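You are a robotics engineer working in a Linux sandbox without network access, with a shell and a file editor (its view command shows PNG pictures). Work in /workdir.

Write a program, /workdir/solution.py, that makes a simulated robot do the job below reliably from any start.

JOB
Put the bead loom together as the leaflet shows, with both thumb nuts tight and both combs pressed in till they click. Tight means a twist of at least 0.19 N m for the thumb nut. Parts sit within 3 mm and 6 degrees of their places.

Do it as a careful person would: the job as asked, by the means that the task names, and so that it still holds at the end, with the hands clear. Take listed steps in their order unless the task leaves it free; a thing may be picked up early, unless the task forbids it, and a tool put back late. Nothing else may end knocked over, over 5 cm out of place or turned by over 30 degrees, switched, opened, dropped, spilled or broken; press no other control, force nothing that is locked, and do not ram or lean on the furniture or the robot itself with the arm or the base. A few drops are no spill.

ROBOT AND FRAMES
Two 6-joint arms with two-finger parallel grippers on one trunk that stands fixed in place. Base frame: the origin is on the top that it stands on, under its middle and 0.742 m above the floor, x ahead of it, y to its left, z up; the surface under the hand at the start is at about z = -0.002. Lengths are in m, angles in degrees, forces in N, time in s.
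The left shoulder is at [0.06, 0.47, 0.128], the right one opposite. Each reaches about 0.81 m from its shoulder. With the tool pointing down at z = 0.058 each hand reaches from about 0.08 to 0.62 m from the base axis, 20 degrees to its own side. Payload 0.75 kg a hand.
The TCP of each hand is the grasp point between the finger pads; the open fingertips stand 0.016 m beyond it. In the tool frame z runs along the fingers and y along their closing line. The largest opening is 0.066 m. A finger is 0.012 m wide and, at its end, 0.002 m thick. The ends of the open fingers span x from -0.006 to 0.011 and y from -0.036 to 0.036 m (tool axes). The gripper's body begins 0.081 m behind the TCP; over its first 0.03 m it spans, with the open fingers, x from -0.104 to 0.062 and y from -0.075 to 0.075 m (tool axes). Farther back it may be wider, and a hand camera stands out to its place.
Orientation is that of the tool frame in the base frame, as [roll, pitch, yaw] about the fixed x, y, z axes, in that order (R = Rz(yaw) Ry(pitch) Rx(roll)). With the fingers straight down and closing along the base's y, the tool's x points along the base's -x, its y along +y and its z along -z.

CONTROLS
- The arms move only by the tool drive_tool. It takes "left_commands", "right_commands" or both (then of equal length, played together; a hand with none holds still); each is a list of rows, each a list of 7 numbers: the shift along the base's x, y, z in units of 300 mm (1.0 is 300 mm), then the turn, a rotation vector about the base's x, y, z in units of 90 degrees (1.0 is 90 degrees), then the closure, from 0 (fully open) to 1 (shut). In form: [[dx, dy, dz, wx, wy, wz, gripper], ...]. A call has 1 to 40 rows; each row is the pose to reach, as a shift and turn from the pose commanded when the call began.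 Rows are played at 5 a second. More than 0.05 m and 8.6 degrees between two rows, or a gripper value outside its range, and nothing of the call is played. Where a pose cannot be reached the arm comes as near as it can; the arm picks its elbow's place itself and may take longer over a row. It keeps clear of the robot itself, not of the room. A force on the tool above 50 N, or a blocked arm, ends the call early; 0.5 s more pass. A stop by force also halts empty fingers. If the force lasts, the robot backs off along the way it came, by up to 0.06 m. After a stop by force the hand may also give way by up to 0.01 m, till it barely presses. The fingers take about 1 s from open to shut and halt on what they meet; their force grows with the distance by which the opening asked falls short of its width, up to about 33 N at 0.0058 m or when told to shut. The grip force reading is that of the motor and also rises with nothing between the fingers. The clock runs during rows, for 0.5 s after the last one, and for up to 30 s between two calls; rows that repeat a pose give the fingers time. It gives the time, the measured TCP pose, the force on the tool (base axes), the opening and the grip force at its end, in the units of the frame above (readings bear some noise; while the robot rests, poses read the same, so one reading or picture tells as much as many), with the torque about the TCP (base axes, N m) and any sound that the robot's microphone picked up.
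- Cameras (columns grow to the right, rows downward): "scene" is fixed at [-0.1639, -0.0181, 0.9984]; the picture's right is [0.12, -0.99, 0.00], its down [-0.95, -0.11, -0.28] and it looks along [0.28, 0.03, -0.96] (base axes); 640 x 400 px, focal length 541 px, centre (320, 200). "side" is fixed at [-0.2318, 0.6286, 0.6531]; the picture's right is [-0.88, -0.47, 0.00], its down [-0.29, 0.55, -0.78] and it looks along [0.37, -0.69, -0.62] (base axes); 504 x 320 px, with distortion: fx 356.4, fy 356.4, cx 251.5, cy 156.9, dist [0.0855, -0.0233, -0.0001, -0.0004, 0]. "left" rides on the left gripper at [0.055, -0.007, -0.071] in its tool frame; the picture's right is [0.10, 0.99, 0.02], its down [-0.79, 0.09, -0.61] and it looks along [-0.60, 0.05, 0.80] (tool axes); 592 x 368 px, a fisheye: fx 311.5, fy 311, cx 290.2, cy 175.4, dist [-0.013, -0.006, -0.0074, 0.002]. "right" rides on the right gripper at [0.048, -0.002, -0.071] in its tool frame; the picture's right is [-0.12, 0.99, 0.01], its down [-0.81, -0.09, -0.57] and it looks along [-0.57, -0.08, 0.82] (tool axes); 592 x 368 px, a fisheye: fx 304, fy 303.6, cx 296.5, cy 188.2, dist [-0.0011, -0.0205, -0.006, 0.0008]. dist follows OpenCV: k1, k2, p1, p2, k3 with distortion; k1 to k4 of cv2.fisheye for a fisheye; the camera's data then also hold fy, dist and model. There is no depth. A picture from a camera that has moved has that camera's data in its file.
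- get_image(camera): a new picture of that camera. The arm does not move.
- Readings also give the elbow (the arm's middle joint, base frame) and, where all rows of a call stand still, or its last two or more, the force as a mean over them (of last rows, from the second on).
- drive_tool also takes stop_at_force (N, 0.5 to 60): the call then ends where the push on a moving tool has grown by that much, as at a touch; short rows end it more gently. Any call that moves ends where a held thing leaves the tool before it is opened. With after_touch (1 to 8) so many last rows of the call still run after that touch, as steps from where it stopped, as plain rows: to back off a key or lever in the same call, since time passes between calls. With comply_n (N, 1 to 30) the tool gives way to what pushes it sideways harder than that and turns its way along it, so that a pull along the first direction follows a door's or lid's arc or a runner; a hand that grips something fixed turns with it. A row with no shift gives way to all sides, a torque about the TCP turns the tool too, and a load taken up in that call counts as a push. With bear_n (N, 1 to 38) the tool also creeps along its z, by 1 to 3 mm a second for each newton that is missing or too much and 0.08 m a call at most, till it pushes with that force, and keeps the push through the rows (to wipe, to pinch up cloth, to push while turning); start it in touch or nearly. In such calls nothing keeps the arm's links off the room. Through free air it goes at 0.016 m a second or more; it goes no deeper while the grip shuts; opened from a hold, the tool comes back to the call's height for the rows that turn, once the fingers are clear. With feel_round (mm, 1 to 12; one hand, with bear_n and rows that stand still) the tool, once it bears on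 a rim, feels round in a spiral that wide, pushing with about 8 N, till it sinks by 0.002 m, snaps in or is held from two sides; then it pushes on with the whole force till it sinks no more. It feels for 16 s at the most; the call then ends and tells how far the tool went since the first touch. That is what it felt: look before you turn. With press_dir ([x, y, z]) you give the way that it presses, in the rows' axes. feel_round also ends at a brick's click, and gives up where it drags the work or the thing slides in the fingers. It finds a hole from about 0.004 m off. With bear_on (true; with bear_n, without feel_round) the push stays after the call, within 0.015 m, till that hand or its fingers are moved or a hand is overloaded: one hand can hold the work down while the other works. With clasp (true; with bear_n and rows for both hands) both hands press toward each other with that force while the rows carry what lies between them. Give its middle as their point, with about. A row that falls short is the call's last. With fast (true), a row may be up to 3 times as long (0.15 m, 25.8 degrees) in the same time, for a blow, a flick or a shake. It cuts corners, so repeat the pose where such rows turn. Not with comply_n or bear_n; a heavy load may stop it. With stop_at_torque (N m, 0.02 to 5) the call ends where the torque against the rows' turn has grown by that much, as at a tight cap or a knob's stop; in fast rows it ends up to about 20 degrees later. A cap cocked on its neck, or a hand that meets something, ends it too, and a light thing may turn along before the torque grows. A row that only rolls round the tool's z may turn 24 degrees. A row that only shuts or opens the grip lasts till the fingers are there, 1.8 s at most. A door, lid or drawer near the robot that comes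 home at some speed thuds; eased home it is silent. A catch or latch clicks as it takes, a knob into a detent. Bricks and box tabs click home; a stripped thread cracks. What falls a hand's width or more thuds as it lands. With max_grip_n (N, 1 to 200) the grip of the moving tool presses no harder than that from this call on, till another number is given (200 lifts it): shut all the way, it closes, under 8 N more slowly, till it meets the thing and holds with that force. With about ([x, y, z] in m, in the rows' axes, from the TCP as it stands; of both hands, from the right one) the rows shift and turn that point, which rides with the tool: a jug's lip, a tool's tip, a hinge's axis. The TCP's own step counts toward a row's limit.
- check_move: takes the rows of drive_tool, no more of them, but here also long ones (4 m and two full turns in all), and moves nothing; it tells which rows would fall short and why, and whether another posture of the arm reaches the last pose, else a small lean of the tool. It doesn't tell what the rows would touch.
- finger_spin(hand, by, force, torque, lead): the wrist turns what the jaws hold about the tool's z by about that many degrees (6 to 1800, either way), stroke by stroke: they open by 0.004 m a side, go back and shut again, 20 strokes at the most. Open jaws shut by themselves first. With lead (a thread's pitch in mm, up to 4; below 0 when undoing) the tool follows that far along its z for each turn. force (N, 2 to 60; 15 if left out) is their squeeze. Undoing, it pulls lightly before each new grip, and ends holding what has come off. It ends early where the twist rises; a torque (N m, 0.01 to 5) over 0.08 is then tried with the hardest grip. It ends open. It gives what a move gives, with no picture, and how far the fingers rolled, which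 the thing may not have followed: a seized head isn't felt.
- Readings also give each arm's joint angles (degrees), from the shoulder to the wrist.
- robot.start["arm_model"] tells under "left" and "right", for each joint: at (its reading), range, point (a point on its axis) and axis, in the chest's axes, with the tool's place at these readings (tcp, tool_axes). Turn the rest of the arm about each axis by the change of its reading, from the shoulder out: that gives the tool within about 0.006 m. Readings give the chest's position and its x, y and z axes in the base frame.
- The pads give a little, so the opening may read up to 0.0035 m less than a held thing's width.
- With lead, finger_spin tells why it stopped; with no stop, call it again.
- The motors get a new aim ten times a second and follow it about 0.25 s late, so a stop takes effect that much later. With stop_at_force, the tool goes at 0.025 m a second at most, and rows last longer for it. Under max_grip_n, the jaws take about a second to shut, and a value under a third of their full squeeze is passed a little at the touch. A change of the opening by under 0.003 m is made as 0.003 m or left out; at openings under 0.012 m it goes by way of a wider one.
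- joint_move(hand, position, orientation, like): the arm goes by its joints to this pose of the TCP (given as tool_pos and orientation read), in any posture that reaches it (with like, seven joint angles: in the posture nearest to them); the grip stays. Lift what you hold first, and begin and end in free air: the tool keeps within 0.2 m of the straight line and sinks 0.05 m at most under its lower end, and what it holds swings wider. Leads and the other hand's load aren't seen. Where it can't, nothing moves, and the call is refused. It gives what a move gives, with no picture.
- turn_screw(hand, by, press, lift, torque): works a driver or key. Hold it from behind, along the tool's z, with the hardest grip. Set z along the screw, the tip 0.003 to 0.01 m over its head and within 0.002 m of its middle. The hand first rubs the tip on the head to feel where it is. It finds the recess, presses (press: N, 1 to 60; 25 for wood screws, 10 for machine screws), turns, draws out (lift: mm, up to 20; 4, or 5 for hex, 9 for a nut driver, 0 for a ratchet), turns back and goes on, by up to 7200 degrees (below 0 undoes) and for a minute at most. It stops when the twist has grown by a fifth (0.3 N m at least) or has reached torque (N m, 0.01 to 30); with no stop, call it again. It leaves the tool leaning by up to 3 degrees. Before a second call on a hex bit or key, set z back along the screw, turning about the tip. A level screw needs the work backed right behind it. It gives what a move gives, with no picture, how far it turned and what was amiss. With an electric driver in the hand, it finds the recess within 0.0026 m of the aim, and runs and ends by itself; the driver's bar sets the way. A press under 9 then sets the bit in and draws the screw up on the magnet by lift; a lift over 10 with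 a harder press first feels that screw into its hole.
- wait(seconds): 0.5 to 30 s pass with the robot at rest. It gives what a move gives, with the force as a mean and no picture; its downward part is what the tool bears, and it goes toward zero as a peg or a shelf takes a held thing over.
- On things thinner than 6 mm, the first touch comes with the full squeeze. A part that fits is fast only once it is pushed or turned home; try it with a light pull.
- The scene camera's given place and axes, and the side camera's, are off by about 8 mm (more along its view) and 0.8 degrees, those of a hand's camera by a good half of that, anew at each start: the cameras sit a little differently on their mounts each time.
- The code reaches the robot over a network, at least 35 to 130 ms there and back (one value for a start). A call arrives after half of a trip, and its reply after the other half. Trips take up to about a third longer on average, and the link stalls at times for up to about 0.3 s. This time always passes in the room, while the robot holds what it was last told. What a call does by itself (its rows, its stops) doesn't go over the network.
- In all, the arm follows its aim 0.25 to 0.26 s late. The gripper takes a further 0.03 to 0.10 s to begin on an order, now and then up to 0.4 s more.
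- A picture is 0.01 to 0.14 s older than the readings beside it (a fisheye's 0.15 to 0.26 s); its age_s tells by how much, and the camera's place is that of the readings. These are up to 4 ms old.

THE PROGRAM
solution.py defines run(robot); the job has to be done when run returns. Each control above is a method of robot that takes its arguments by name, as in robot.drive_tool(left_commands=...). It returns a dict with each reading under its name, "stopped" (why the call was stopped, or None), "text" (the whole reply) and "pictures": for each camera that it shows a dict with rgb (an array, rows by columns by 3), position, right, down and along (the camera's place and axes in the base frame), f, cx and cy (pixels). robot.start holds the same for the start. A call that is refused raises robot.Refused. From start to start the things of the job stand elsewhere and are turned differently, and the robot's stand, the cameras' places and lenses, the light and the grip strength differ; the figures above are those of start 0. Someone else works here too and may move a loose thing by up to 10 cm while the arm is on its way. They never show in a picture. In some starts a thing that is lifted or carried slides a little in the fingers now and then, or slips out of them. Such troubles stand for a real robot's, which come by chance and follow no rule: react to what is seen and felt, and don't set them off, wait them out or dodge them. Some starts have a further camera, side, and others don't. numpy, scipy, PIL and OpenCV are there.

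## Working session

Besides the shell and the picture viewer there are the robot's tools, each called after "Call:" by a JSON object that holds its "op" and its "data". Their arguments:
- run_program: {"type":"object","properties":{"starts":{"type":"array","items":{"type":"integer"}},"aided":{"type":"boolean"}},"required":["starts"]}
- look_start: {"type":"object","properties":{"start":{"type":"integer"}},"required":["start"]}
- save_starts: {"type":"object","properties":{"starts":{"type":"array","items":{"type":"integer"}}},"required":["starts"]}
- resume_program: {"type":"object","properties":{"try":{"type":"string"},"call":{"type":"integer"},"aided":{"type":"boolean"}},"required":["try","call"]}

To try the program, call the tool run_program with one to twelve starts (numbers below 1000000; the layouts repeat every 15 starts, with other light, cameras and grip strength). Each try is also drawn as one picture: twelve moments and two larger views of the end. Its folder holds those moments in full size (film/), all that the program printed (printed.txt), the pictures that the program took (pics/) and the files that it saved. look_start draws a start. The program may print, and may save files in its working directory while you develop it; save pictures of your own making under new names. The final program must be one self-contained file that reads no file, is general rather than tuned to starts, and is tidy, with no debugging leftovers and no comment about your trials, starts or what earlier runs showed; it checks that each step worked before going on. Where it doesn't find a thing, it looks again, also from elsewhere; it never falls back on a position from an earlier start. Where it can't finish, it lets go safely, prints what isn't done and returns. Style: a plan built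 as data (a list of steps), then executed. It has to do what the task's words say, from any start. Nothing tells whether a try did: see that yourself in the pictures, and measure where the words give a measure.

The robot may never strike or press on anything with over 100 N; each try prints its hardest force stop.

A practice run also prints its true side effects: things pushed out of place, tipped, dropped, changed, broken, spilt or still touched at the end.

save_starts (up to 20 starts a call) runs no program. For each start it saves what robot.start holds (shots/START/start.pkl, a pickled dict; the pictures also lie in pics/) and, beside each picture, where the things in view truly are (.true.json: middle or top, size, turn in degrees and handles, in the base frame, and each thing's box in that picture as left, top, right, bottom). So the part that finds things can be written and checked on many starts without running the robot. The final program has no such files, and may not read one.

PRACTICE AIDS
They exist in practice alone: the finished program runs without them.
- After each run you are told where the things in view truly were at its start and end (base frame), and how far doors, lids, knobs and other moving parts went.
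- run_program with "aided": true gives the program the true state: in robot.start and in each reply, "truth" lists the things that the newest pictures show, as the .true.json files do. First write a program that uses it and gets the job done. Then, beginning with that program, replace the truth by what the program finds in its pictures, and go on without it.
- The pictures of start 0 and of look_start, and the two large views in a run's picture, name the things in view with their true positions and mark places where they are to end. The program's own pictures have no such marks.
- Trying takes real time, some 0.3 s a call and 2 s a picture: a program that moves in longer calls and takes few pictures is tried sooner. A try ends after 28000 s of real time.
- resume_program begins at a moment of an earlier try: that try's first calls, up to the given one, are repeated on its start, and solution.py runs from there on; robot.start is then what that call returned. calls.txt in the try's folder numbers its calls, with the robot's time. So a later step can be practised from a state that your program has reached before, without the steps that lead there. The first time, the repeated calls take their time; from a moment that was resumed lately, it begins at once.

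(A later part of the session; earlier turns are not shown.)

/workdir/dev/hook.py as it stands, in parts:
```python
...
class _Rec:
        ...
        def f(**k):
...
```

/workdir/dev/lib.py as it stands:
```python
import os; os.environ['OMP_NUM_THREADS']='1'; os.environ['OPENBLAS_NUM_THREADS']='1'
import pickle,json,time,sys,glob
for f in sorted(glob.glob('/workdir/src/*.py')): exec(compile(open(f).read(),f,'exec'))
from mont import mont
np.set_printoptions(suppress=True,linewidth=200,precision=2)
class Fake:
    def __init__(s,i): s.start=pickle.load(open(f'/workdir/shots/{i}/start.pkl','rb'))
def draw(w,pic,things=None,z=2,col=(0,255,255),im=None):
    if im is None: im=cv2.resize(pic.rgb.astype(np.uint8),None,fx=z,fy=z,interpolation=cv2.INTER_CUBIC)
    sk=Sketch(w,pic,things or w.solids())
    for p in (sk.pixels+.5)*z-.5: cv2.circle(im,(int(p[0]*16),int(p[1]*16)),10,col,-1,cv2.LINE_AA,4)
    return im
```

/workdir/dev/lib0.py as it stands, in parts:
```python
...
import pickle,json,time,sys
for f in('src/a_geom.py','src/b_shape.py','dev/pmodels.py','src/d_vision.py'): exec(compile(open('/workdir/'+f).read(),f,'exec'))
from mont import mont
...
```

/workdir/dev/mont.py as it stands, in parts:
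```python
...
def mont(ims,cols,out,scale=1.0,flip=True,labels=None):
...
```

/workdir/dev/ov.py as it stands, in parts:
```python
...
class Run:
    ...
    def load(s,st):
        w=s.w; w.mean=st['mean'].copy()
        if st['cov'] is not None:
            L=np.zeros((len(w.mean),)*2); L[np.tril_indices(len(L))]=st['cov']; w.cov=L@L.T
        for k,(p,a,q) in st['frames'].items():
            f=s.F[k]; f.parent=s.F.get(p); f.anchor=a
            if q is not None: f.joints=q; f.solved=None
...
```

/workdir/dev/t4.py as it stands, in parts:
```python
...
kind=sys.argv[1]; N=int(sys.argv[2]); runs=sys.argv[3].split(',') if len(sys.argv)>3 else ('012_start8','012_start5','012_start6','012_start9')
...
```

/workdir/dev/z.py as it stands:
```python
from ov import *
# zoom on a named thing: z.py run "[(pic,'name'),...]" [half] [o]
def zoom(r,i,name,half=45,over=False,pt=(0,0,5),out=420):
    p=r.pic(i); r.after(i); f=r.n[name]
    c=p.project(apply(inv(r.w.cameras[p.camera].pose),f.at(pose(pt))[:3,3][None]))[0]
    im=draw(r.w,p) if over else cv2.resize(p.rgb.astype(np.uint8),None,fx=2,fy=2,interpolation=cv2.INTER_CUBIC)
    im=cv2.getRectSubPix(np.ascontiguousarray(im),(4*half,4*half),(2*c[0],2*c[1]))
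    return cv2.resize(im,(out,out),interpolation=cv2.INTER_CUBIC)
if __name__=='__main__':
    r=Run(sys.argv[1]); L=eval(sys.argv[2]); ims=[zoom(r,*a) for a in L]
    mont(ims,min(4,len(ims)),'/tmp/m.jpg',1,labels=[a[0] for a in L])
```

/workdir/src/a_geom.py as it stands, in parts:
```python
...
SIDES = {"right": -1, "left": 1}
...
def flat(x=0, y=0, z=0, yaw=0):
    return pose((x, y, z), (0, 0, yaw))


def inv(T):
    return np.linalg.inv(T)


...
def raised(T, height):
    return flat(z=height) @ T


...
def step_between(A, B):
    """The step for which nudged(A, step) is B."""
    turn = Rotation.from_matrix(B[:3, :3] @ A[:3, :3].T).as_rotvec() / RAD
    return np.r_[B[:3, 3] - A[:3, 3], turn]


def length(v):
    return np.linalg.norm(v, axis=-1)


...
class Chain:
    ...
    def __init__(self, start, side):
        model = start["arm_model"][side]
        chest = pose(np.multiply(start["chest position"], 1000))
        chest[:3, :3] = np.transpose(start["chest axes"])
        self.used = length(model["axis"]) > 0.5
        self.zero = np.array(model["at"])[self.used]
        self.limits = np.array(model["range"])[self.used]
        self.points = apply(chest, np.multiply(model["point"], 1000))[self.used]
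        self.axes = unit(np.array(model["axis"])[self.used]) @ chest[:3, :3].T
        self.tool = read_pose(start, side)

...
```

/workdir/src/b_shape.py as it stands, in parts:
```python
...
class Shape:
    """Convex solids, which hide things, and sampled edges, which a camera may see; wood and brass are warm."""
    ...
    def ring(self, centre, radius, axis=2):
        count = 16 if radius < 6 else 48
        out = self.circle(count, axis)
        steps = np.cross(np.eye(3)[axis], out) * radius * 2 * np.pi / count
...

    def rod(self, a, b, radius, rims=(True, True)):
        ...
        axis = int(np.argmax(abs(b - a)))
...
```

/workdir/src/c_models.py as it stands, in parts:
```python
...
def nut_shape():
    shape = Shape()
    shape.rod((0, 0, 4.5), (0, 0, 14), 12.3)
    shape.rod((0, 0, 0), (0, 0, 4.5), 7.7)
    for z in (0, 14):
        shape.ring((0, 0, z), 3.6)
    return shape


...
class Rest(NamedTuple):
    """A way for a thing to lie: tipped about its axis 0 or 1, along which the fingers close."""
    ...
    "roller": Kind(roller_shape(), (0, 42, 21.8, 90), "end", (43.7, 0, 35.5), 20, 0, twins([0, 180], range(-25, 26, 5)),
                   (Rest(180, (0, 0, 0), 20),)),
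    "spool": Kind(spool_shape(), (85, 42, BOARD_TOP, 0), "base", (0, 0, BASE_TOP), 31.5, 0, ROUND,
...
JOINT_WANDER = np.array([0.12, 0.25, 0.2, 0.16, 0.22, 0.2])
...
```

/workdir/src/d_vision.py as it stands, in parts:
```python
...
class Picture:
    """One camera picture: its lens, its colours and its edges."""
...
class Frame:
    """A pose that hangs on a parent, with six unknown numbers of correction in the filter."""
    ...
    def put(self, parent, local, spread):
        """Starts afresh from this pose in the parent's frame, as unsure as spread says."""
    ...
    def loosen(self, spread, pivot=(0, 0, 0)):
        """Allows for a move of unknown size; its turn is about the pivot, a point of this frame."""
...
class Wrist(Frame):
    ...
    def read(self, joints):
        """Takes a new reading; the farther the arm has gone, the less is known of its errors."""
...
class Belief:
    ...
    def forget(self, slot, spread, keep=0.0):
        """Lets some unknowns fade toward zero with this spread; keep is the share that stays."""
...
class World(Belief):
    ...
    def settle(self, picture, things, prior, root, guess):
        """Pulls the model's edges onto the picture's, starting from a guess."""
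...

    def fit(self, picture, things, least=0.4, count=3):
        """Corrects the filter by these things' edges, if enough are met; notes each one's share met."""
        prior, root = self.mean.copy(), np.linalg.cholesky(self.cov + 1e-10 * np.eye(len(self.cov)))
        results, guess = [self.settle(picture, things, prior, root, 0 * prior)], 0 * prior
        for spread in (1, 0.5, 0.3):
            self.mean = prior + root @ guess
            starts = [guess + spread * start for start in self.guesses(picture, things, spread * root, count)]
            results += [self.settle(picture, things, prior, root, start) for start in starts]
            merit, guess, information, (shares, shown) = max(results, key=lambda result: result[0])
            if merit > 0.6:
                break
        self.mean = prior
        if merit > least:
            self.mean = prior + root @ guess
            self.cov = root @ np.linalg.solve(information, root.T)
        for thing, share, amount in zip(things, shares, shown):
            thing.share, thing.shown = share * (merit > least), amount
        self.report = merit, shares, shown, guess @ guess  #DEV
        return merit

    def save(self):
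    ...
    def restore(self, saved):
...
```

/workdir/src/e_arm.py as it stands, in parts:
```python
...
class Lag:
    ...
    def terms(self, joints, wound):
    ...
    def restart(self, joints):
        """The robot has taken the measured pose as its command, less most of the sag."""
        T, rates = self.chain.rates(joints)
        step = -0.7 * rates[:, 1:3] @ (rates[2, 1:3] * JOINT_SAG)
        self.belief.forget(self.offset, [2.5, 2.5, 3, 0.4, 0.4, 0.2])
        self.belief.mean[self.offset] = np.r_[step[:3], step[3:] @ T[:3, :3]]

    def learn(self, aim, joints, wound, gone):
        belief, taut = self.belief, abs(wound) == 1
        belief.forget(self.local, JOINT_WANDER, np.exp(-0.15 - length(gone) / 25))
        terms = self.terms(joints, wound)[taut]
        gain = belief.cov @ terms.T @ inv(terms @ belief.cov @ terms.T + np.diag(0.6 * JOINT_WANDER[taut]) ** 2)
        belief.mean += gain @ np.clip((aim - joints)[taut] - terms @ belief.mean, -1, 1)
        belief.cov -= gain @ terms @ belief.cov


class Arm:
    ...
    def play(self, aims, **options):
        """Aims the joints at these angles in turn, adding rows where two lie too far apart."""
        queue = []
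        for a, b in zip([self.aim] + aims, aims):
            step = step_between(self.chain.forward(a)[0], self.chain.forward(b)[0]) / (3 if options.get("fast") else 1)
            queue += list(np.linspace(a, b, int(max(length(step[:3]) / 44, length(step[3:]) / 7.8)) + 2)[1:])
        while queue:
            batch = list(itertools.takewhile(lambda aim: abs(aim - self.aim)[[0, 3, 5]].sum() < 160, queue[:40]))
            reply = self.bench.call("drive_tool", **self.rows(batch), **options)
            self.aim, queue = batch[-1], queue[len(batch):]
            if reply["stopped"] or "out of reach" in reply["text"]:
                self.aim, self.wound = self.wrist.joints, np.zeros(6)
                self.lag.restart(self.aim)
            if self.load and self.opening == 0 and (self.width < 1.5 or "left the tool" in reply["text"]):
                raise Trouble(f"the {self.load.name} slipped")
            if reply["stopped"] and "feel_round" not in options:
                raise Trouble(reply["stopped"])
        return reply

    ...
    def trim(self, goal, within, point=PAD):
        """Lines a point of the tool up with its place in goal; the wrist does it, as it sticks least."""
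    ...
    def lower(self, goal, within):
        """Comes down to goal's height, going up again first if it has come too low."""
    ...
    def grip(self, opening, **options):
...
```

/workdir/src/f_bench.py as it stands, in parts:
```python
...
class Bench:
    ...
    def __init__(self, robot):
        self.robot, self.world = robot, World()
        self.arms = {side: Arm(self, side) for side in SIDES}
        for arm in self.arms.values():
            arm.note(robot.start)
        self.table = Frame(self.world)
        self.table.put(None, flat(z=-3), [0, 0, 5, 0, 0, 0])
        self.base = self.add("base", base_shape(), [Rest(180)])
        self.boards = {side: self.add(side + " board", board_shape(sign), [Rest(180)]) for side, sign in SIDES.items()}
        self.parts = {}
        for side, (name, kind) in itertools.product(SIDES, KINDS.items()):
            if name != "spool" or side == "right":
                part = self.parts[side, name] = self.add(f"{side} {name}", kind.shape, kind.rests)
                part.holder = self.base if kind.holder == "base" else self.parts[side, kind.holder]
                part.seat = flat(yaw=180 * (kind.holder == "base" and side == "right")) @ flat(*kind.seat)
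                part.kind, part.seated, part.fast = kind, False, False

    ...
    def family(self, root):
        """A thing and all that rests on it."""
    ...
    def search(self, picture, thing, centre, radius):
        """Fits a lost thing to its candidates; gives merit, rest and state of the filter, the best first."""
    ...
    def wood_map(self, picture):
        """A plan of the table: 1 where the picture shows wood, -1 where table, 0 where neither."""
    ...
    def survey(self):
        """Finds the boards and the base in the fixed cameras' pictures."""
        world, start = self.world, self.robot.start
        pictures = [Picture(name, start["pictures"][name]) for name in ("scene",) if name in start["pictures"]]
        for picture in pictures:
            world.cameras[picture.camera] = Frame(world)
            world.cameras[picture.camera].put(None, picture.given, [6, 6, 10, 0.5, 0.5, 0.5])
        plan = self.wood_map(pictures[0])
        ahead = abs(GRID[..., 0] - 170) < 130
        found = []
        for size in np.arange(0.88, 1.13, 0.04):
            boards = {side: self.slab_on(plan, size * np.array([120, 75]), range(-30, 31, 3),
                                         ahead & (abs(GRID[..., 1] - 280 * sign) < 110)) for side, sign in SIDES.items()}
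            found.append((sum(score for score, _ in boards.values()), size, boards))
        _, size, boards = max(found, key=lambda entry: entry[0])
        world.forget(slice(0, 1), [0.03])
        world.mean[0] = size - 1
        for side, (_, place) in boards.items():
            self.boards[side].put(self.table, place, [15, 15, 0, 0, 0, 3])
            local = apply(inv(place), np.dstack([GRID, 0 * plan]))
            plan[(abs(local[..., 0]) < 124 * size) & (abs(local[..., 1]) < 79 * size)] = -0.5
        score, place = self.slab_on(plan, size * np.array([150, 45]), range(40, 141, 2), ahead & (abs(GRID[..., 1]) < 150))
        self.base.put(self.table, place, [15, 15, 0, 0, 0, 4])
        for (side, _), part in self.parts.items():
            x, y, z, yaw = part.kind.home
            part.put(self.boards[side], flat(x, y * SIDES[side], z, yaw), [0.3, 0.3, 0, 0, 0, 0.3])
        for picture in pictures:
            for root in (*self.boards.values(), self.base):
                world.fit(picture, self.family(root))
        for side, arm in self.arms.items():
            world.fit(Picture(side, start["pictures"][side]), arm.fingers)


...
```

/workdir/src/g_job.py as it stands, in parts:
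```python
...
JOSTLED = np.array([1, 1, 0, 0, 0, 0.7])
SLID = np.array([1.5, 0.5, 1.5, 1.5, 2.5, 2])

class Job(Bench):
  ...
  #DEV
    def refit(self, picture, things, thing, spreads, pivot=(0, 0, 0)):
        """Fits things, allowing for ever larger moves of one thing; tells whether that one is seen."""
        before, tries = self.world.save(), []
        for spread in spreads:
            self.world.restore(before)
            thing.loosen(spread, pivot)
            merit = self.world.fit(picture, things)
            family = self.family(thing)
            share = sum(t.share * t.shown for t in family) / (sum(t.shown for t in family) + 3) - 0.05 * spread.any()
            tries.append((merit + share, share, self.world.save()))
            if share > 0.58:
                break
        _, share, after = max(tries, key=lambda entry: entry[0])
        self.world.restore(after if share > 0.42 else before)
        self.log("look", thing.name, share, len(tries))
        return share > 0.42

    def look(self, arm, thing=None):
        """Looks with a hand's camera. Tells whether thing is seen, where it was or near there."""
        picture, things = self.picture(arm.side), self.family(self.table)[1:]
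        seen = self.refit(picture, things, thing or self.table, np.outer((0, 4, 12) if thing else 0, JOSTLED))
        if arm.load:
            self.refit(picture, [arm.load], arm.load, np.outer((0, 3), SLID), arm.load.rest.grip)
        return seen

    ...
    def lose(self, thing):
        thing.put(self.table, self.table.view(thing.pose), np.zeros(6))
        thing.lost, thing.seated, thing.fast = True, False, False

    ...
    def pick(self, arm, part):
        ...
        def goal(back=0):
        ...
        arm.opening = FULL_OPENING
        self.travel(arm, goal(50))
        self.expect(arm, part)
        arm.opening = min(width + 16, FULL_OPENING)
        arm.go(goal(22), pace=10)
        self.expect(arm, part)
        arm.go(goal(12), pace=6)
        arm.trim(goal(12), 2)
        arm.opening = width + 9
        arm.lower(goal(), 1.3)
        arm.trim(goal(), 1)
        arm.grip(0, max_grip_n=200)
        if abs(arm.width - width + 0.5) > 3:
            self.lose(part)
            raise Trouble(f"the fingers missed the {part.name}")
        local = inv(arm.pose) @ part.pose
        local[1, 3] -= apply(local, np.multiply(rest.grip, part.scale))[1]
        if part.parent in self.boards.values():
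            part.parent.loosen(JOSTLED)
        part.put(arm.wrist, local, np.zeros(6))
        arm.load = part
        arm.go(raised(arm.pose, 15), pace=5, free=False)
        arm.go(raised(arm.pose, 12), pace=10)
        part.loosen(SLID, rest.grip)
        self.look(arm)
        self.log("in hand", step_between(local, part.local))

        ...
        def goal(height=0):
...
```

```bash
cd /workdir/dev && (for k in nut roller; do python3 t5.py $k 6; python3 t4.py $k 3; done > /tmp/a.txt &  for k in end spool; do python3 t5.py $k 6; python3 t4.py $k 3; done > /tmp/b.txt; wait); cat /tmp/a.txt /tmp/b.txt
```

```text
0.64/0.49  | 0.62/0.50  | 0.58/0.00  | 0.61/0.57  | 0.60/0.00  | 0.62/0.00  | 0.59/0.58 [  0.  -3. -12.] | 0.54/0.00  | 0.57/0.00  | 0.59/0.45  | 0.58/0.00  | 0.55/0.00  | 0.61/0.00  | 0.59/0.00  | 0.58/0.00  | 0.59/0.47  | 0.56/0.50  | 0.57/0.00  | 0.59/0.00  | 0.57/0.00  | 0.60/0.00  | 0.61/0.00  | 0.57/0.57 [-2.  2. -5.] | 0.57/0.00  | 
 [0.   0.   0.04 0.06 0.12 0.12 0.13 0.15 0.54 0.55 0.57 0.57 0.57 0.57 0.58 0.58 0.58 0.59 0.59 0.6  0.6  0.61 0.61 0.62]
median [0.33 0.22 0.18 1.02 2.55 0.  ] p90 [0.67 0.33 0.75 2.   3.44 0.  ] max [0.76 0.67 0.92 2.79 3.54 0.  ] bad 0.0
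median [0.46 0.25 0.25 0.94 2.88 0.  ] p90 [1.02 0.58 1.15 3.39 4.06 0.  ] max [3.32 1.05 2.11 5.99 6.15 0.  ] bad 0.02
0.74/0.00  | 0.73/0.00  | 0.66/0.00  | 0.76/0.00  | 0.66/0.00  | 0.63/0.00  | 0.76/0.00  | 0.75/0.00  | 0.72/0.00  | 0.73/0.00  | 0.69/0.00  | 0.68/0.00  | 0.75/0.00  | 0.70/0.00  | 0.66/0.00  | 0.76/0.00  | 0.73/0.00  | 0.71/0.00  | 
 [0.63 0.66 0.66 0.66 0.68 0.69 0.7  0.71 0.72 0.73 0.73 0.73 0.74 0.75 0.75 0.76 0.76 0.76]
median [0.17 0.05 0.29 0.   0.2  0.12] p90 [0.77 0.12 0.63 0.   0.42 0.26] max [0.85 0.15 0.65 0.   0.44 0.33] bad 0.0
median [0.19 0.06 0.35 0.   0.23 0.12] p90 [0.85 0.13 0.73 0.   0.47 0.3 ] max [0.9  0.23 1.11 0.   3.33 0.68] bad 0.0
0.70/0.00  | 0.69/0.00  | 0.70/0.00  | 0.72/0.00  | 0.73/0.00  | 0.73/0.00  | 0.70/0.00  | 0.66/0.00  | 0.69/0.00  | 0.70/0.00  | 0.72/0.00  | 0.69/0.00  | 0.69/0.00  | 0.70/0.00  | 0.72/0.00  | 0.65/0.00  | 0.66/0.00  | 0.67/0.00  | 0.72/0.00  | 0.68/0.00  | 0.67/0.00  | 0.67/0.00  | 0.74/0.00  | 0.73/0.00  | 
 [0.65 0.66 0.66 0.67 0.67 0.67 0.68 0.69 0.69 0.69 0.69 0.7  0.7  0.7  0.7  0.7  0.72 0.72 0.72 0.72 0.73 0.73 0.73 0.74]
median [0.28 0.06 0.32 0.07 0.08 0.17] p90 [0.39 0.18 1.67 0.27 0.2  0.3 ] max [0.4  0.53 2.66 0.74 0.71 0.48] bad 0.0
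median [0.27 0.07 0.46 0.07 0.08 0.17] p90 [0.61 0.21 2.26 0.29 0.2  0.31] max [0.69 0.56 3.03 0.78 0.82 0.5 ] bad 0.0
0.62/0.00  | 0.63/0.00  | 0.66/0.00  | 0.71/0.00  | 0.71/0.00  | 0.70/0.00  | 0.74/0.00  | 0.71/0.00  | 0.68/0.00  | 
 [0.62 0.63 0.66 0.68 0.7  0.71 0.71 0.71 0.74]
median [0.18 0.06 0.13 0.03 0.17 0.  ] p90 [0.28 0.1  0.76 0.13 0.43 0.  ] max [0.33 0.13 0.88 0.15 0.48 0.  ] bad 0.0
median [0.18 0.06 0.2  0.04 0.16 0.  ] p90 [0.34 0.12 0.75 0.15 0.47 0.  ] max [0.38 0.13 0.93 0.15 0.48 0.  ] bad 0.0
```

```bash
cd /workdir/dev && cat > zz.py <<'E'
from z import *
ims=[];ims2=[]
for run in ('012_start8','012_start5','012_start6','012_start9'):
    r=Run(run); name='right nut' if run[-1] in '86' else 'left nut'
    idx=[i for i,s in enumerate(r.S) if any(f[0]==[name] for f in s['fits'][1:])]
    ims.append(zoom(r,idx[1],name,55,False,(0,0,7),440)); ims2.append(zoom(r,idx[1],name,55,True,(0,0,7),440))
mont(ims+ims2,4,'/tmp/m.jpg',1)
E
python3 zz.py
```

```text
(no output)
```

View /tmp/m.jpg

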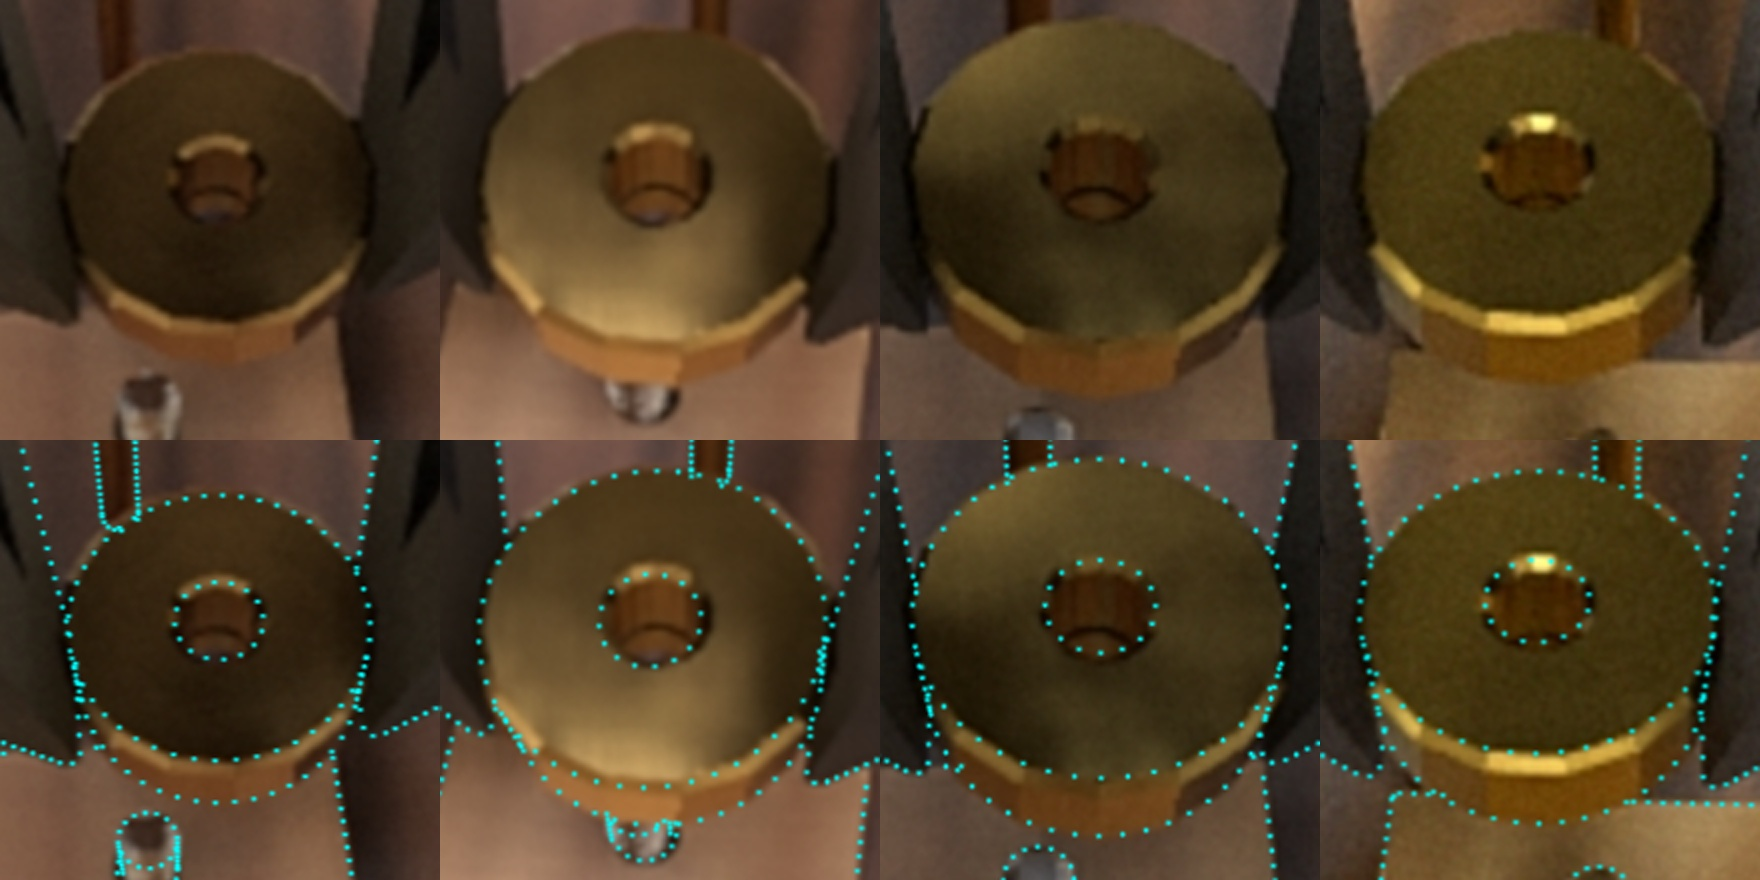

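```bash
cd /workdir/dev && cat > zz.py <<'E'
from ov import *
def mk(p):
    rt,zt,rs,z1,z0,rh=p
    s=Shape(); s.rod((0,0,z0),(0,0,z1),rs); s.rod((0,0,z1),(0,0,zt),rt,rims=(False,True)); s.rod((0,0,0),(0,0,4),7.7)
    for z in (0,zt): s.ring((0,0,z),rh)
    return s
C=[]
for run in ('012_start8','012_start5','012_start6','012_start9'):
    r=Run(run); j,w=r.job,r.w
    for side in SIDES:
        name=side+' nut'; part=r.n[name]
        idx=[i for i,s in enumerate(r.S) if any(f[0]==[name] for f in s['fits'][1:])]
        r.load(r.S[idx[0]]['fits'][0][1]); ref=part.local
        for i in idx[:2]:
            pic=r.pic(i); r.load(r.S[i]['fits'][0][1]); w.fit(pic,j.family(j.table)[1:])
            part.put(j.arms[side].wrist,ref,[.5,.3,.3,1,1,0]); C.append((r,pic,part,w.save(),r.S[i]['fits'][0][1],ref))
def ev(p,free=False):
    s=mk(p); M=[];E=[]
    for r,pic,part,sv,st,ref in C:
        r.load(st); r.w.restore(sv); part.shape=s; w=r.w
        if free: part.loosen(SLID,part.rest.grip)
        root=np.linalg.cholesky(w.cov+1e-10*np.eye(len(w.cov))); pr=w.mean.copy()
        m,g,_,_=w.settle(pic,[part],pr,root,0*pr); M.append(m); w.mean=pr+root@g; E.append(step_between(ref,part.local))
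    if free: print(np.mean(E,0),np.std(E,0))
    return np.mean(M)
p=np.array([11.75,14,12.7,13,4.6,3.9]); best=ev(p); print(best)
for st in (.3,.3,.15,.1):
    for k in range(6):
        for sg in (1,-1):
            q=p.copy(); q[k]+=sg*st*(1.5 if k in(1,3,4) else .7); m=ev(q)
            if m>best: best,p=m,q; break
    print(p,best)
ev(p,True)
E
time python3 zz.py
```

```text
0.5769848773597509
[11.96 14.45 12.7  13.    5.05  3.9 ] 0.6411199507551615
[11.96 14.45 12.7  13.    5.5   3.9 ] 0.6501193456769027
[11.96 14.22 12.8  13.    5.72  4.  ] 0.6606637298475276
[12.03 14.22 12.8  13.    5.88  4.  ] 0.6682751903440125
[ 0.07  0.01 -0.14 -0.08  0.39 -0.02] [0.41 0.2  0.28 0.83 0.79 0.17]
real	0m25.434s
user	0m24.080s
sys	0m0.555s
```

```bash
cd /workdir && python3 - <<'E'
p='/workdir/src/c_models.py'; s=open(p).read()
s=s.replace("""    shape.rod((0, 0, 4.5), (0, 0, 14), 12.3)
    shape.rod((0, 0, 0), (0, 0, 4.5), 7.7)
    for z in (0, 14):
        shape.ring((0, 0, z), 3.6)
""","""    shape.rod((0, 0, 0), (0, 0, 5.7), 7.7, rims=(True, False))
    shape.rod((0, 0, 5.7), (0, 0, 13), 12.8)
    shape.rod((0, 0, 13), (0, 0, 14.2), 12, rims=(False, True))
    for z in (0, 14.2):
        shape.ring((0, 0, z), 4)
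""")
open(p,'w').write(s)
E
cd dev; cat > zz.py <<'E'
from z import *
r=Run('012_start9'); j,w=r.job,r.w; i=74; pic=r.pic(i); r.load(r.S[i]['fits'][0][1]); t=r.n['right roller']; t.lost=True; w.fit(pic,j.family(j.table)[1:])
f=w.fit
def g(*a,**k):
    m=f(*a,**k); print(f"m{m:.2f} n{t.shown:.0f}",end=' | '); return m
w.fit=g
c=j.candidates
def cc(*a):
    o=c(*a); print([round(float(x[2]),2) for x in o]); return o
j.candidates=cc
res=j.search(pic,t,np.array([168,-319,19.]),25); print([round(x[0],2) for x in res])
w.restore(res[0][2]); t.lost=False
mont([draw(w,pic)[100:600,300:900],cv2.resize(np.uint8(np.clip(np.dstack([np.hypot(length(pic.slopes[0]),length(pic.slopes[1]))]*3)*3000,0,255)),None,fx=2,fy=2)[100:600,300:900]],2,'/tmp/m.jpg',1)
E
python3 zz.py
```

```text
[0.0, 0.0, 0.0, 0.0, 0.0, 0.0, 0.0, 0.0, 0.0, 0.0, 0.0, 0.0, 0.0, 0.0, 0.0, 0.0, 0.0, 0.0, 0.0, 0.0, 0.0, 0.0, 0.0, 0.0, 0.0, 0.0, 0.0, 0.0, 0.0, 0.0, 0.0, 0.0, 0.0, 0.0, 0.0, 0.0, 0.0, 0.0, 0.0, 0.0]
m0.53 n83 | m0.50 n83 | m0.51 n83 | m0.28 n81 | m0.46 n83 | m0.47 n83 | m0.29 n70 | m0.22 n81 | m0.32 n80 | m0.21 n69 | m0.26 n88 | m0.21 n79 | m0.23 n86 | m0.22 n77 | [np.float64(0.36), np.float64(0.34), np.float64(0.33), np.float64(0.3), np.float64(0.29), np.float64(0.12), np.float64(0.11), np.float64(0.09), np.float64(0.09), np.float64(0.06), np.float64(0.05), np.float64(0.04), np.float64(0.04), np.float64(0.01)]
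```

View /tmp/m.jpg

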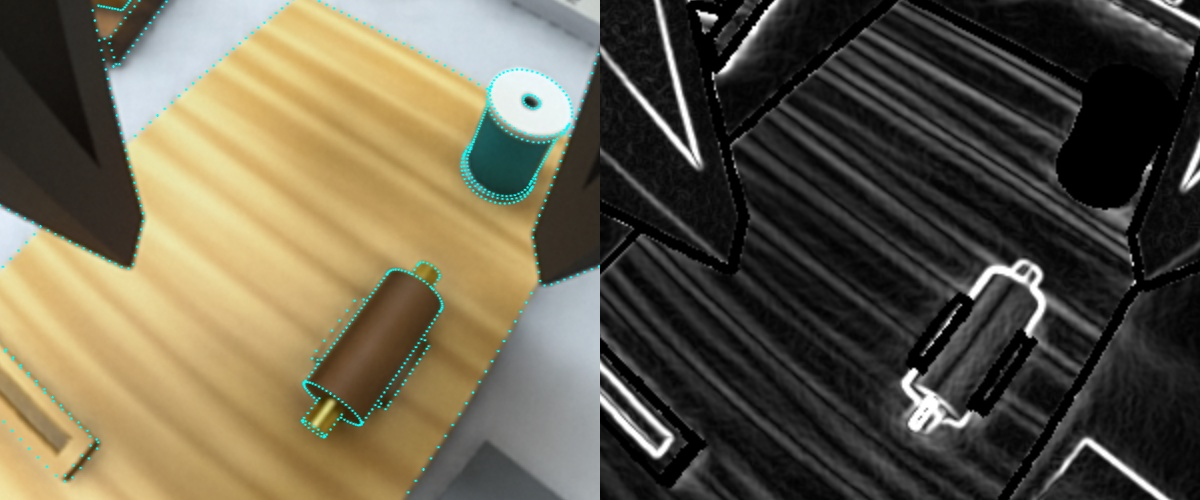

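```bash
cd /workdir && python3 - <<'E'
import json,glob,collections,numpy as np
D=collections.defaultdict(dict)
for i in range(15):
    for f in glob.glob(f'shots/{i}/pics/*.true.json'):
        o=json.load(open(f)); o=o if isinstance(o,list) else o.get('things',o)
        for t in o: D[t['name']][(i,tuple(t.get('centre') or t.get('top')))]=t
for n,v in D.items():
    c=np.array([k[1] for k in v])*1000; s=np.array([t['size'] for t in v.values()])*1000
    print(n,len(v),c.min(0).round(),c.max(0).round(),s.max(0).round())
E
sed -n 88,98p src/f_bench.py
```

```text
loom base 15 [118. -32.  14.] [201.  30.  26.] [324.  97.  54.]
loom end 30 [ 157. -258.   30.] [236. 267.  44.] [121.  61.  65.]
roller 30 [ 100. -332.   11.] [194. 340.  22.] [21. 65. 21.]
thread spool 15 [ 196. -342.   21.] [ 283. -288.   33.] [30. 30. 43.]
warp comb 30 [  39. -251.   12.] [109. 265.  24.] [ 5. 50. 24.]
thumb nut 30 [  19. -327.   12.] [105. 337.  24.] [28. 28. 15.]
loom leaflet 15 [385. -39. 123.] [427.  69. 132.] [420. 193. 265.]
right loom parts board 15 [ 119. -287.    0.] [ 193. -251.   10.] [162. 260.  22.]
brooch back 15 [336. 302.  25.] [425. 371.  37.] [34. 34. 33.]
left loom parts board 15 [110. 259.   0.] [190. 299.  10.] [162. 260.  22.]
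wire jig plate 15 [ 371. -397.   -1.] [ 451. -324.    8.] [237. 148.  16.]
steel bench block 15 [336. 302.   4.] [425. 371.  14.] [97. 97. 29.]
                    scores = picture.match(pixels, (far - near)[:, ::-1] * [1, -1], slack).mean(1) - doubts
                    T[:3, 3] = T[:3, 3] * thing.scale + tile[scores.argmax()]
                    found.append((scores.max(), rest, T, doubts[scores.argmax()]))
        best = []
        for _, rest, T, doubt in sorted(found, key=lambda entry: -entry[0])[:200]:
            if all(rest != other or length(step_between(T, U) * np.repeat([1, 0.3], 3)) > 5 for other, U, _ in best):
                best.append((rest, T, doubt))
        return best

    def search(self, picture, thing, centre, radius):
        """Fits a lost thing to its candidates; gives merit, rest and state of the filter, the best first."""
```

View /workdir/shots/3/pics/000_scene.png

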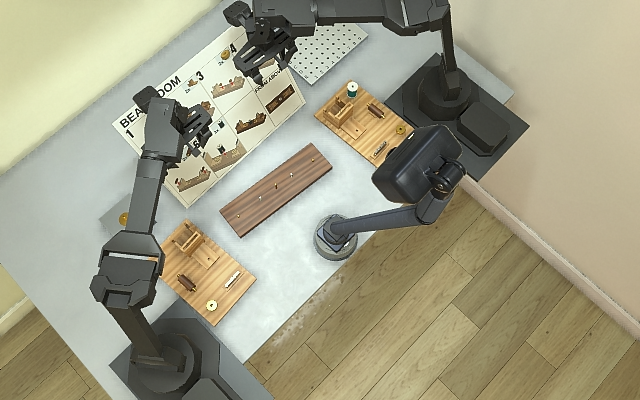

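```bash
cd /workdir && mkdir -p old/src12 && cp src/*.py old/src12/ && python3 - <<'E'
def sub(p,*pairs):
    p='/workdir/src/'+p; s=open(p).read()
    for a,b in pairs:
        assert s.count(a)==1,(s.count(a),a)
        s=s.replace(a,b)
    open(p,'w').write(s)
open('/workdir/dev/sub.py','w').write('''def sub(p,*pairs):
    p='/workdir/'+('' if '/' in p else 'src/')+p; s=open(p).read()
    for a,b in pairs:
        assert s.count(a)==1,(s.count(a),a)
        s=s.replace(a,b)
    open(p,'w').write(s)
''')
sub('a_geom.py',("""        self.limits = np.array(model["range"])[self.used]\n""",""))
sub('c_models.py',("(Rest(180, (0, 0, 0), 20),)","(Rest(180, (0, 0, 1.2), 20),)"))
sub('d_vision.py',("def fit(self, picture, things, least=0.4, count=3):","def fit(self, picture, things, least=0.4, enough=0.6, count=3):"),("if merit > 0.6:","if merit > enough:"))
sub('e_arm.py',
("""        self.belief.forget(self.offset, [2.5, 2.5, 3, 0.4, 0.4, 0.2])""","""        self.belief.forget(self.offset, [3, 3, 4, 0.4, 0.4, 0.2])"""),
("""            if reply["stopped"] or "out of reach" in reply["text"]:""","""            if reply["stopped"] or "feel_round" in options or "out of reach" in reply["text"]:"""),
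("""        gain = belief.cov @ terms.T @ inv(terms @ belief.cov @ terms.T + np.diag(0.6 * JOINT_WANDER[taut]) ** 2)
        belief.mean += gain @ np.clip((aim - joints)[taut] - terms @ belief.mean, -1, 1)
""","""        scatter = terms @ belief.cov @ terms.T + np.diag(0.6 * JOINT_WANDER[taut]) ** 2
        gain, limit = belief.cov @ terms.T @ inv(scatter), 0.5 + 2 * np.sqrt(np.diag(scatter))
        belief.mean += gain @ np.clip((aim - joints)[taut] - terms @ belief.mean, -limit, limit)
"""))
sub('f_bench.py',
("""                part.kind, part.seated, part.fast = kind, False, False""","""                part.home = flat(*np.multiply(kind.home, [1, SIDES[side], 1, 1]))
                part.kind, part.seated, part.fast = kind, False, False"""),
("""            x, y, z, yaw = part.kind.home
            part.put(self.boards[side], flat(x, y * SIDES[side], z, yaw), [0.3, 0.3, 0, 0, 0, 0.3])""",
"""            part.put(self.boards[side], part.home, [0.3, 0.3, 0, 0, 0, 0.3])"""),
("""        \"\"\"Finds the boards and the base in the fixed cameras' pictures.\"\"\"
        world, start = self.world, self.robot.start
        pictures = [Picture(name, start["pictures"][name]) for name in ("scene",) if name in start["pictures"]]
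        for picture in pictures:
            world.cameras[picture.camera] = Frame(world)
            world.cameras[picture.camera].put(None, picture.given, [6, 6, 10, 0.5, 0.5, 0.5])
        plan = self.wood_map(pictures[0])
""","""        \"\"\"Finds the boards and the base in the scene camera's picture.\"\"\"
        world, start = self.world, self.robot.start
        picture = Picture("scene", start["pictures"]["scene"])
        world.cameras["scene"] = Frame(world)
        world.cameras["scene"].put(None, picture.given, [6, 6, 10, 0.5, 0.5, 0.5])
        plan = self.wood_map(picture)
"""),
("""        for picture in pictures:
            for root in (*self.boards.values(), self.base):
                world.fit(picture, self.family(root))
""","""        for root in (*self.boards.values(), self.base):
            world.fit(picture, self.family(root))
"""))
sub('g_job.py',
("def refit(self, picture, things, thing, spreads, pivot=(0, 0, 0)):","def refit(self, picture, things, thing, spreads, pivot=(0, 0, 0), enough=0.6):"),
("merit = self.world.fit(picture, things)\n            family","merit = self.world.fit(picture, things, enough=enough)\n            family"),
("share = sum(t.share * t.shown for t in family) / (sum(t.shown for t in family) + 3) - 0.05 * spread.any()\n            tries.append((merit + share, share, self.world.save()))\n            if share > 0.58:",
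 "share = sum(t.share * t.shown for t in family) / (sum(t.shown for t in family) + 3) - 0.05 * spread.any()\n            tries.append((merit + share, share, self.world.save()))\n            if share > enough:"),
("np.outer((0, 3), SLID), arm.load.rest.grip)","np.outer((0, 2, 3, 5), SLID), arm.load.rest.grip, 0.68)"),
("thing.lost, thing.seated, thing.fast = True, False, False","thing.lost, thing.seated = True, False"),
("""        arm.opening = width + 9
        arm.lower(goal(), 1.3)
        arm.trim(goal(), 1)
        arm.grip(0, max_grip_n=200)
""","""        arm.opening = width + 9
        for lift in (0, 2, 4):
            arm.lower(raised(goal(), lift), 1.3)
            arm.trim(goal(), 1)
            arm.grip(0, max_grip_n=200)
            if arm.width < width + 2.5:
                break
            arm.grip(arm.width + 4)
"""),
("        arm.load = part\n","        arm.load, part.fast = part, False\n"),
)
E
cd dev; time python3 t4.py comb 3; python3 t4.py nut 3
```

```text
median [0.49 0.06 0.51 0.45 0.3  0.23] p90 [0.67 0.71 0.88 1.82 0.65 0.4 ] max [0.85 1.22 1.01 3.1  0.9  0.51] bad 0.0
median [0.58 0.09 0.63 0.53 0.54 0.26] p90 [2.09 1.16 2.32 3.11 5.37 0.52] max [ 6.52  1.49 10.42  7.01 51.46  2.51] bad 0.21
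median [0.31 0.17 0.19 0.6  0.42 0.  ] p90 [0.5  0.27 0.54 1.21 1.44 0.  ] max [1.06 0.51 0.69 2.02 1.77 0.  ] bad 0.0
median [0.35 0.16 0.29 0.59 0.42 0.  ] p90 [0.73 0.29 0.59 1.34 1.67 0.  ] max [2.83 0.54 1.6  1.95 6.57 0.  ] bad 0.02
real	0m53.220s
user	0m51.059s
sys	0m1.909s
```

```bash
cd /workdir/dev && python3 - <<'E'
from sub import sub
sub('g_job.py',("SLID = np.array([1.5, 0.5, 1.5, 1.5, 2.5, 2])","SLID = np.array([1.5, 0.25, 1.5, 0.7, 2.5, 0.7])"))
E
python3 t4.py comb 4 012_start8,012_start5 v > /tmp/a.txt & python3 t4.py comb 4 012_start6,012_start9 v > /tmp/b.txt; wait; cat /tmp/a.txt /tmp/b.txt
```

```text
012_start8 right 
   -0.7,-0.1,1°/0.72 -0.7,-0.1,1°/0.72 -0.7,-0.0,1°/0.66 -0.7,0.0,0°/0.67 -0.7,0.1,1°/0.66 
   -0.7,0.1,1°/0.76 -1.2,1.5,-2°/0.70 -0.7,0.1,1°/0.76 -0.7,0.1,1°/0.76 -0.8,0.2,1°/0.76
012_start8 left 
   -0.5,0.8,0°/0.74 -0.5,0.8,0°/0.74 -0.6,0.9,-0°/0.74 -0.7,1.0,-0°/0.74 -0.4,0.7,0°/0.74 
   -0.5,0.7,0°/0.77 -0.4,0.6,0°/0.77 -0.6,0.9,-0°/0.77 -0.4,0.6,0°/0.77 -0.5,0.7,-0°/0.77
012_start5 right 
   -0.5,1.0,1°/0.74 -3.5,1.6,-0°/0.70 -0.5,1.0,0°/0.73 -0.4,0.9,1°/0.74 -0.4,0.9,1°/0.74 
   -0.4,1.0,1°/0.75 1.0,-7.0,40°/0.65 0.5,0.1,6°/0.65 -0.5,1.1,1°/0.75 0.0,-0.4,2°/0.77
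012_start5 left 
   -0.5,0.6,0°/0.76 0.1,-1.0,2°/0.71 -0.4,0.5,0°/0.75 -1.2,2.2,-2°/0.74 -0.5,0.6,0°/0.76 
   -0.6,0.6,-0°/0.77 -0.6,0.6,-0°/0.77 -0.6,0.6,-0°/0.77 -0.7,0.7,-0°/0.77 -0.5,0.6,-0°/0.77
median [0.51 0.05 0.68 0.34 0.28 0.14] p90 [0.67 0.62 1.02 1.43 0.63 0.34] max [0.71 1.25 1.03 3.15 0.67 0.39] bad 0.0
median [0.57 0.05 0.64 0.36 0.47 0.14] p90 [0.97 0.99 1.42 2.96 1.84 0.34] max [ 3.48  1.57  7.02  6.7  39.61  2.17] bad 0.09
012_start6 right 
   -0.4,0.6,0°/0.77 -0.5,0.7,0°/0.77 -0.4,0.6,0°/0.77 1.0,-1.1,8°/0.62 -8.5,-0.3,1°/0.71 
   -0.5,0.7,0°/0.78 -0.6,0.8,0°/0.77 -0.5,0.7,0°/0.78 -0.5,0.7,0°/0.77 -0.6,0.8,0°/0.77
012_start6 left 
   -0.1,0.1,0°/0.75 -2.8,-10.0,44°/0.76 -0.2,0.2,0°/0.75 -0.2,0.3,0°/0.75 -0.0,0.0,0°/0.75 
   -0.2,0.2,0°/0.79 0.8,-1.9,4°/0.61 -0.3,0.3,0°/0.79 -0.1,0.1,0°/0.79 -0.2,0.2,0°/0.79
012_start9 right 
   -0.3,0.3,0°/0.76 0.1,-1.0,2°/0.74 -0.3,0.4,0°/0.76 0.2,-1.1,2°/0.75 -0.3,0.3,0°/0.76 
   -0.4,0.4,0°/0.81 1.3,-2.0,7°/0.66 -4.8,-7.7,45°/0.88 -0.4,0.4,0°/0.81 -5.5,-0.7,1°/0.70
012_start9 left 
   -0.6,0.2,1°/0.76 -0.6,0.2,1°/0.76 -0.5,0.2,1°/0.76 -0.7,0.4,1°/0.77 -0.6,0.3,1°/0.77 
   -0.8,0.4,1°/0.76 0.9,-1.7,8°/0.61 -0.9,0.5,1°/0.76 -1.0,0.6,0°/0.76 0.4,-6.3,34°/0.61
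median [0.39 0.06 0.36 0.33 0.3  0.16] p90 [0.68 0.11 0.64 0.5  0.7  0.43] max [0.83 0.19 0.72 0.52 0.91 0.49] bad 0.0
median [0.52 0.06 0.61 0.29 0.53 0.28] p90 [2.68 0.23 1.98 0.85 7.93 0.48] max [ 8.47  2.5  10.02  9.87 45.08  4.32] bad 0.25
```

```bash
cd /workdir/dev && python3 - <<'E'
from sub import sub
sub('g_job.py',("np.outer((0, 2, 3, 5), SLID), arm.load.rest.grip, 0.68)","np.outer((0, 2, 3.5), SLID), arm.load.rest.grip, 0.72, 8)"),
("pivot=(0, 0, 0), enough=0.6):","pivot=(0, 0, 0), enough=0.6, count=3):"),("enough=enough)","enough=enough, count=count)"))
E
time (python3 t4.py comb 4 012_start8,012_start5 v > /tmp/a.txt & python3 t4.py comb 4 012_start6,012_start9 v > /tmp/b.txt; wait); tail -n2 /tmp/a.txt; cat /tmp/b.txt
```

```text
median [0.51 0.04 0.68 0.3  0.28 0.14] p90 [0.68 0.62 1.02 1.44 0.62 0.33] max [0.74 1.26 1.03 3.19 0.64 0.37] bad 0.0
median [0.55 0.06 0.61 0.37 0.49 0.16] p90 [0.72 1.09 1.05 3.12 2.28 0.34] max [0.76 1.34 1.9  3.27 4.87 0.4 ] bad 0.0
012_start6 right 
   -0.4,0.6,0°/0.77 -0.5,0.7,0°/0.77 -0.4,0.6,0°/0.77 1.0,-1.1,8°/0.62 -5.9,0.4,1°/0.69 
   -0.5,0.7,0°/0.78 -0.6,0.8,0°/0.78 -0.5,0.7,0°/0.78 -0.5,0.8,0°/0.77 -0.5,0.7,0°/0.75
012_start6 left 
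   -0.1,0.1,0°/0.75 2.6,-2.2,5°/0.64 -0.2,0.2,0°/0.75 -0.2,0.3,0°/0.75 -0.0,0.0,0°/0.75 
   -0.2,0.2,0°/0.79 1.7,-5.6,5°/0.61 -0.3,0.3,0°/0.79 -0.1,0.1,0°/0.79 -0.2,0.2,0°/0.79
012_start9 right 
   -0.3,0.3,0°/0.76 0.1,-1.0,2°/0.74 -0.3,0.3,0°/0.76 0.2,-1.1,2°/0.75 -0.3,0.3,0°/0.76 
   -0.4,0.4,0°/0.81 1.3,-2.5,7°/0.66 0.6,0.9,8°/0.67 -0.4,0.4,0°/0.80 0.1,-0.9,2°/0.78
012_start9 left 
   -0.6,0.2,1°/0.77 -0.6,0.1,1°/0.77 -0.5,0.2,1°/0.76 -1.2,1.8,-1°/0.76 -0.7,0.2,1°/0.74 
   -0.8,0.4,1°/0.76 0.9,-1.8,8°/0.62 -0.9,0.5,1°/0.76 -1.0,0.6,0°/0.76 0.5,-2.8,4°/0.65
median [0.39 0.06 0.36 0.34 0.3  0.15] p90 [0.67 0.11 0.64 0.5  0.71 0.44] max [0.83 0.19 0.72 0.51 0.92 0.49] bad 0.0
median [0.52 0.06 0.64 0.3  0.52 0.24] p90 [1.29 0.19 2.2  0.59 6.61 0.49] max [5.88 1.1  5.56 2.61 8.17 0.85] bad 0.22
real	0m33.224s
user	0m59.438s
sys	0m1.297s
```

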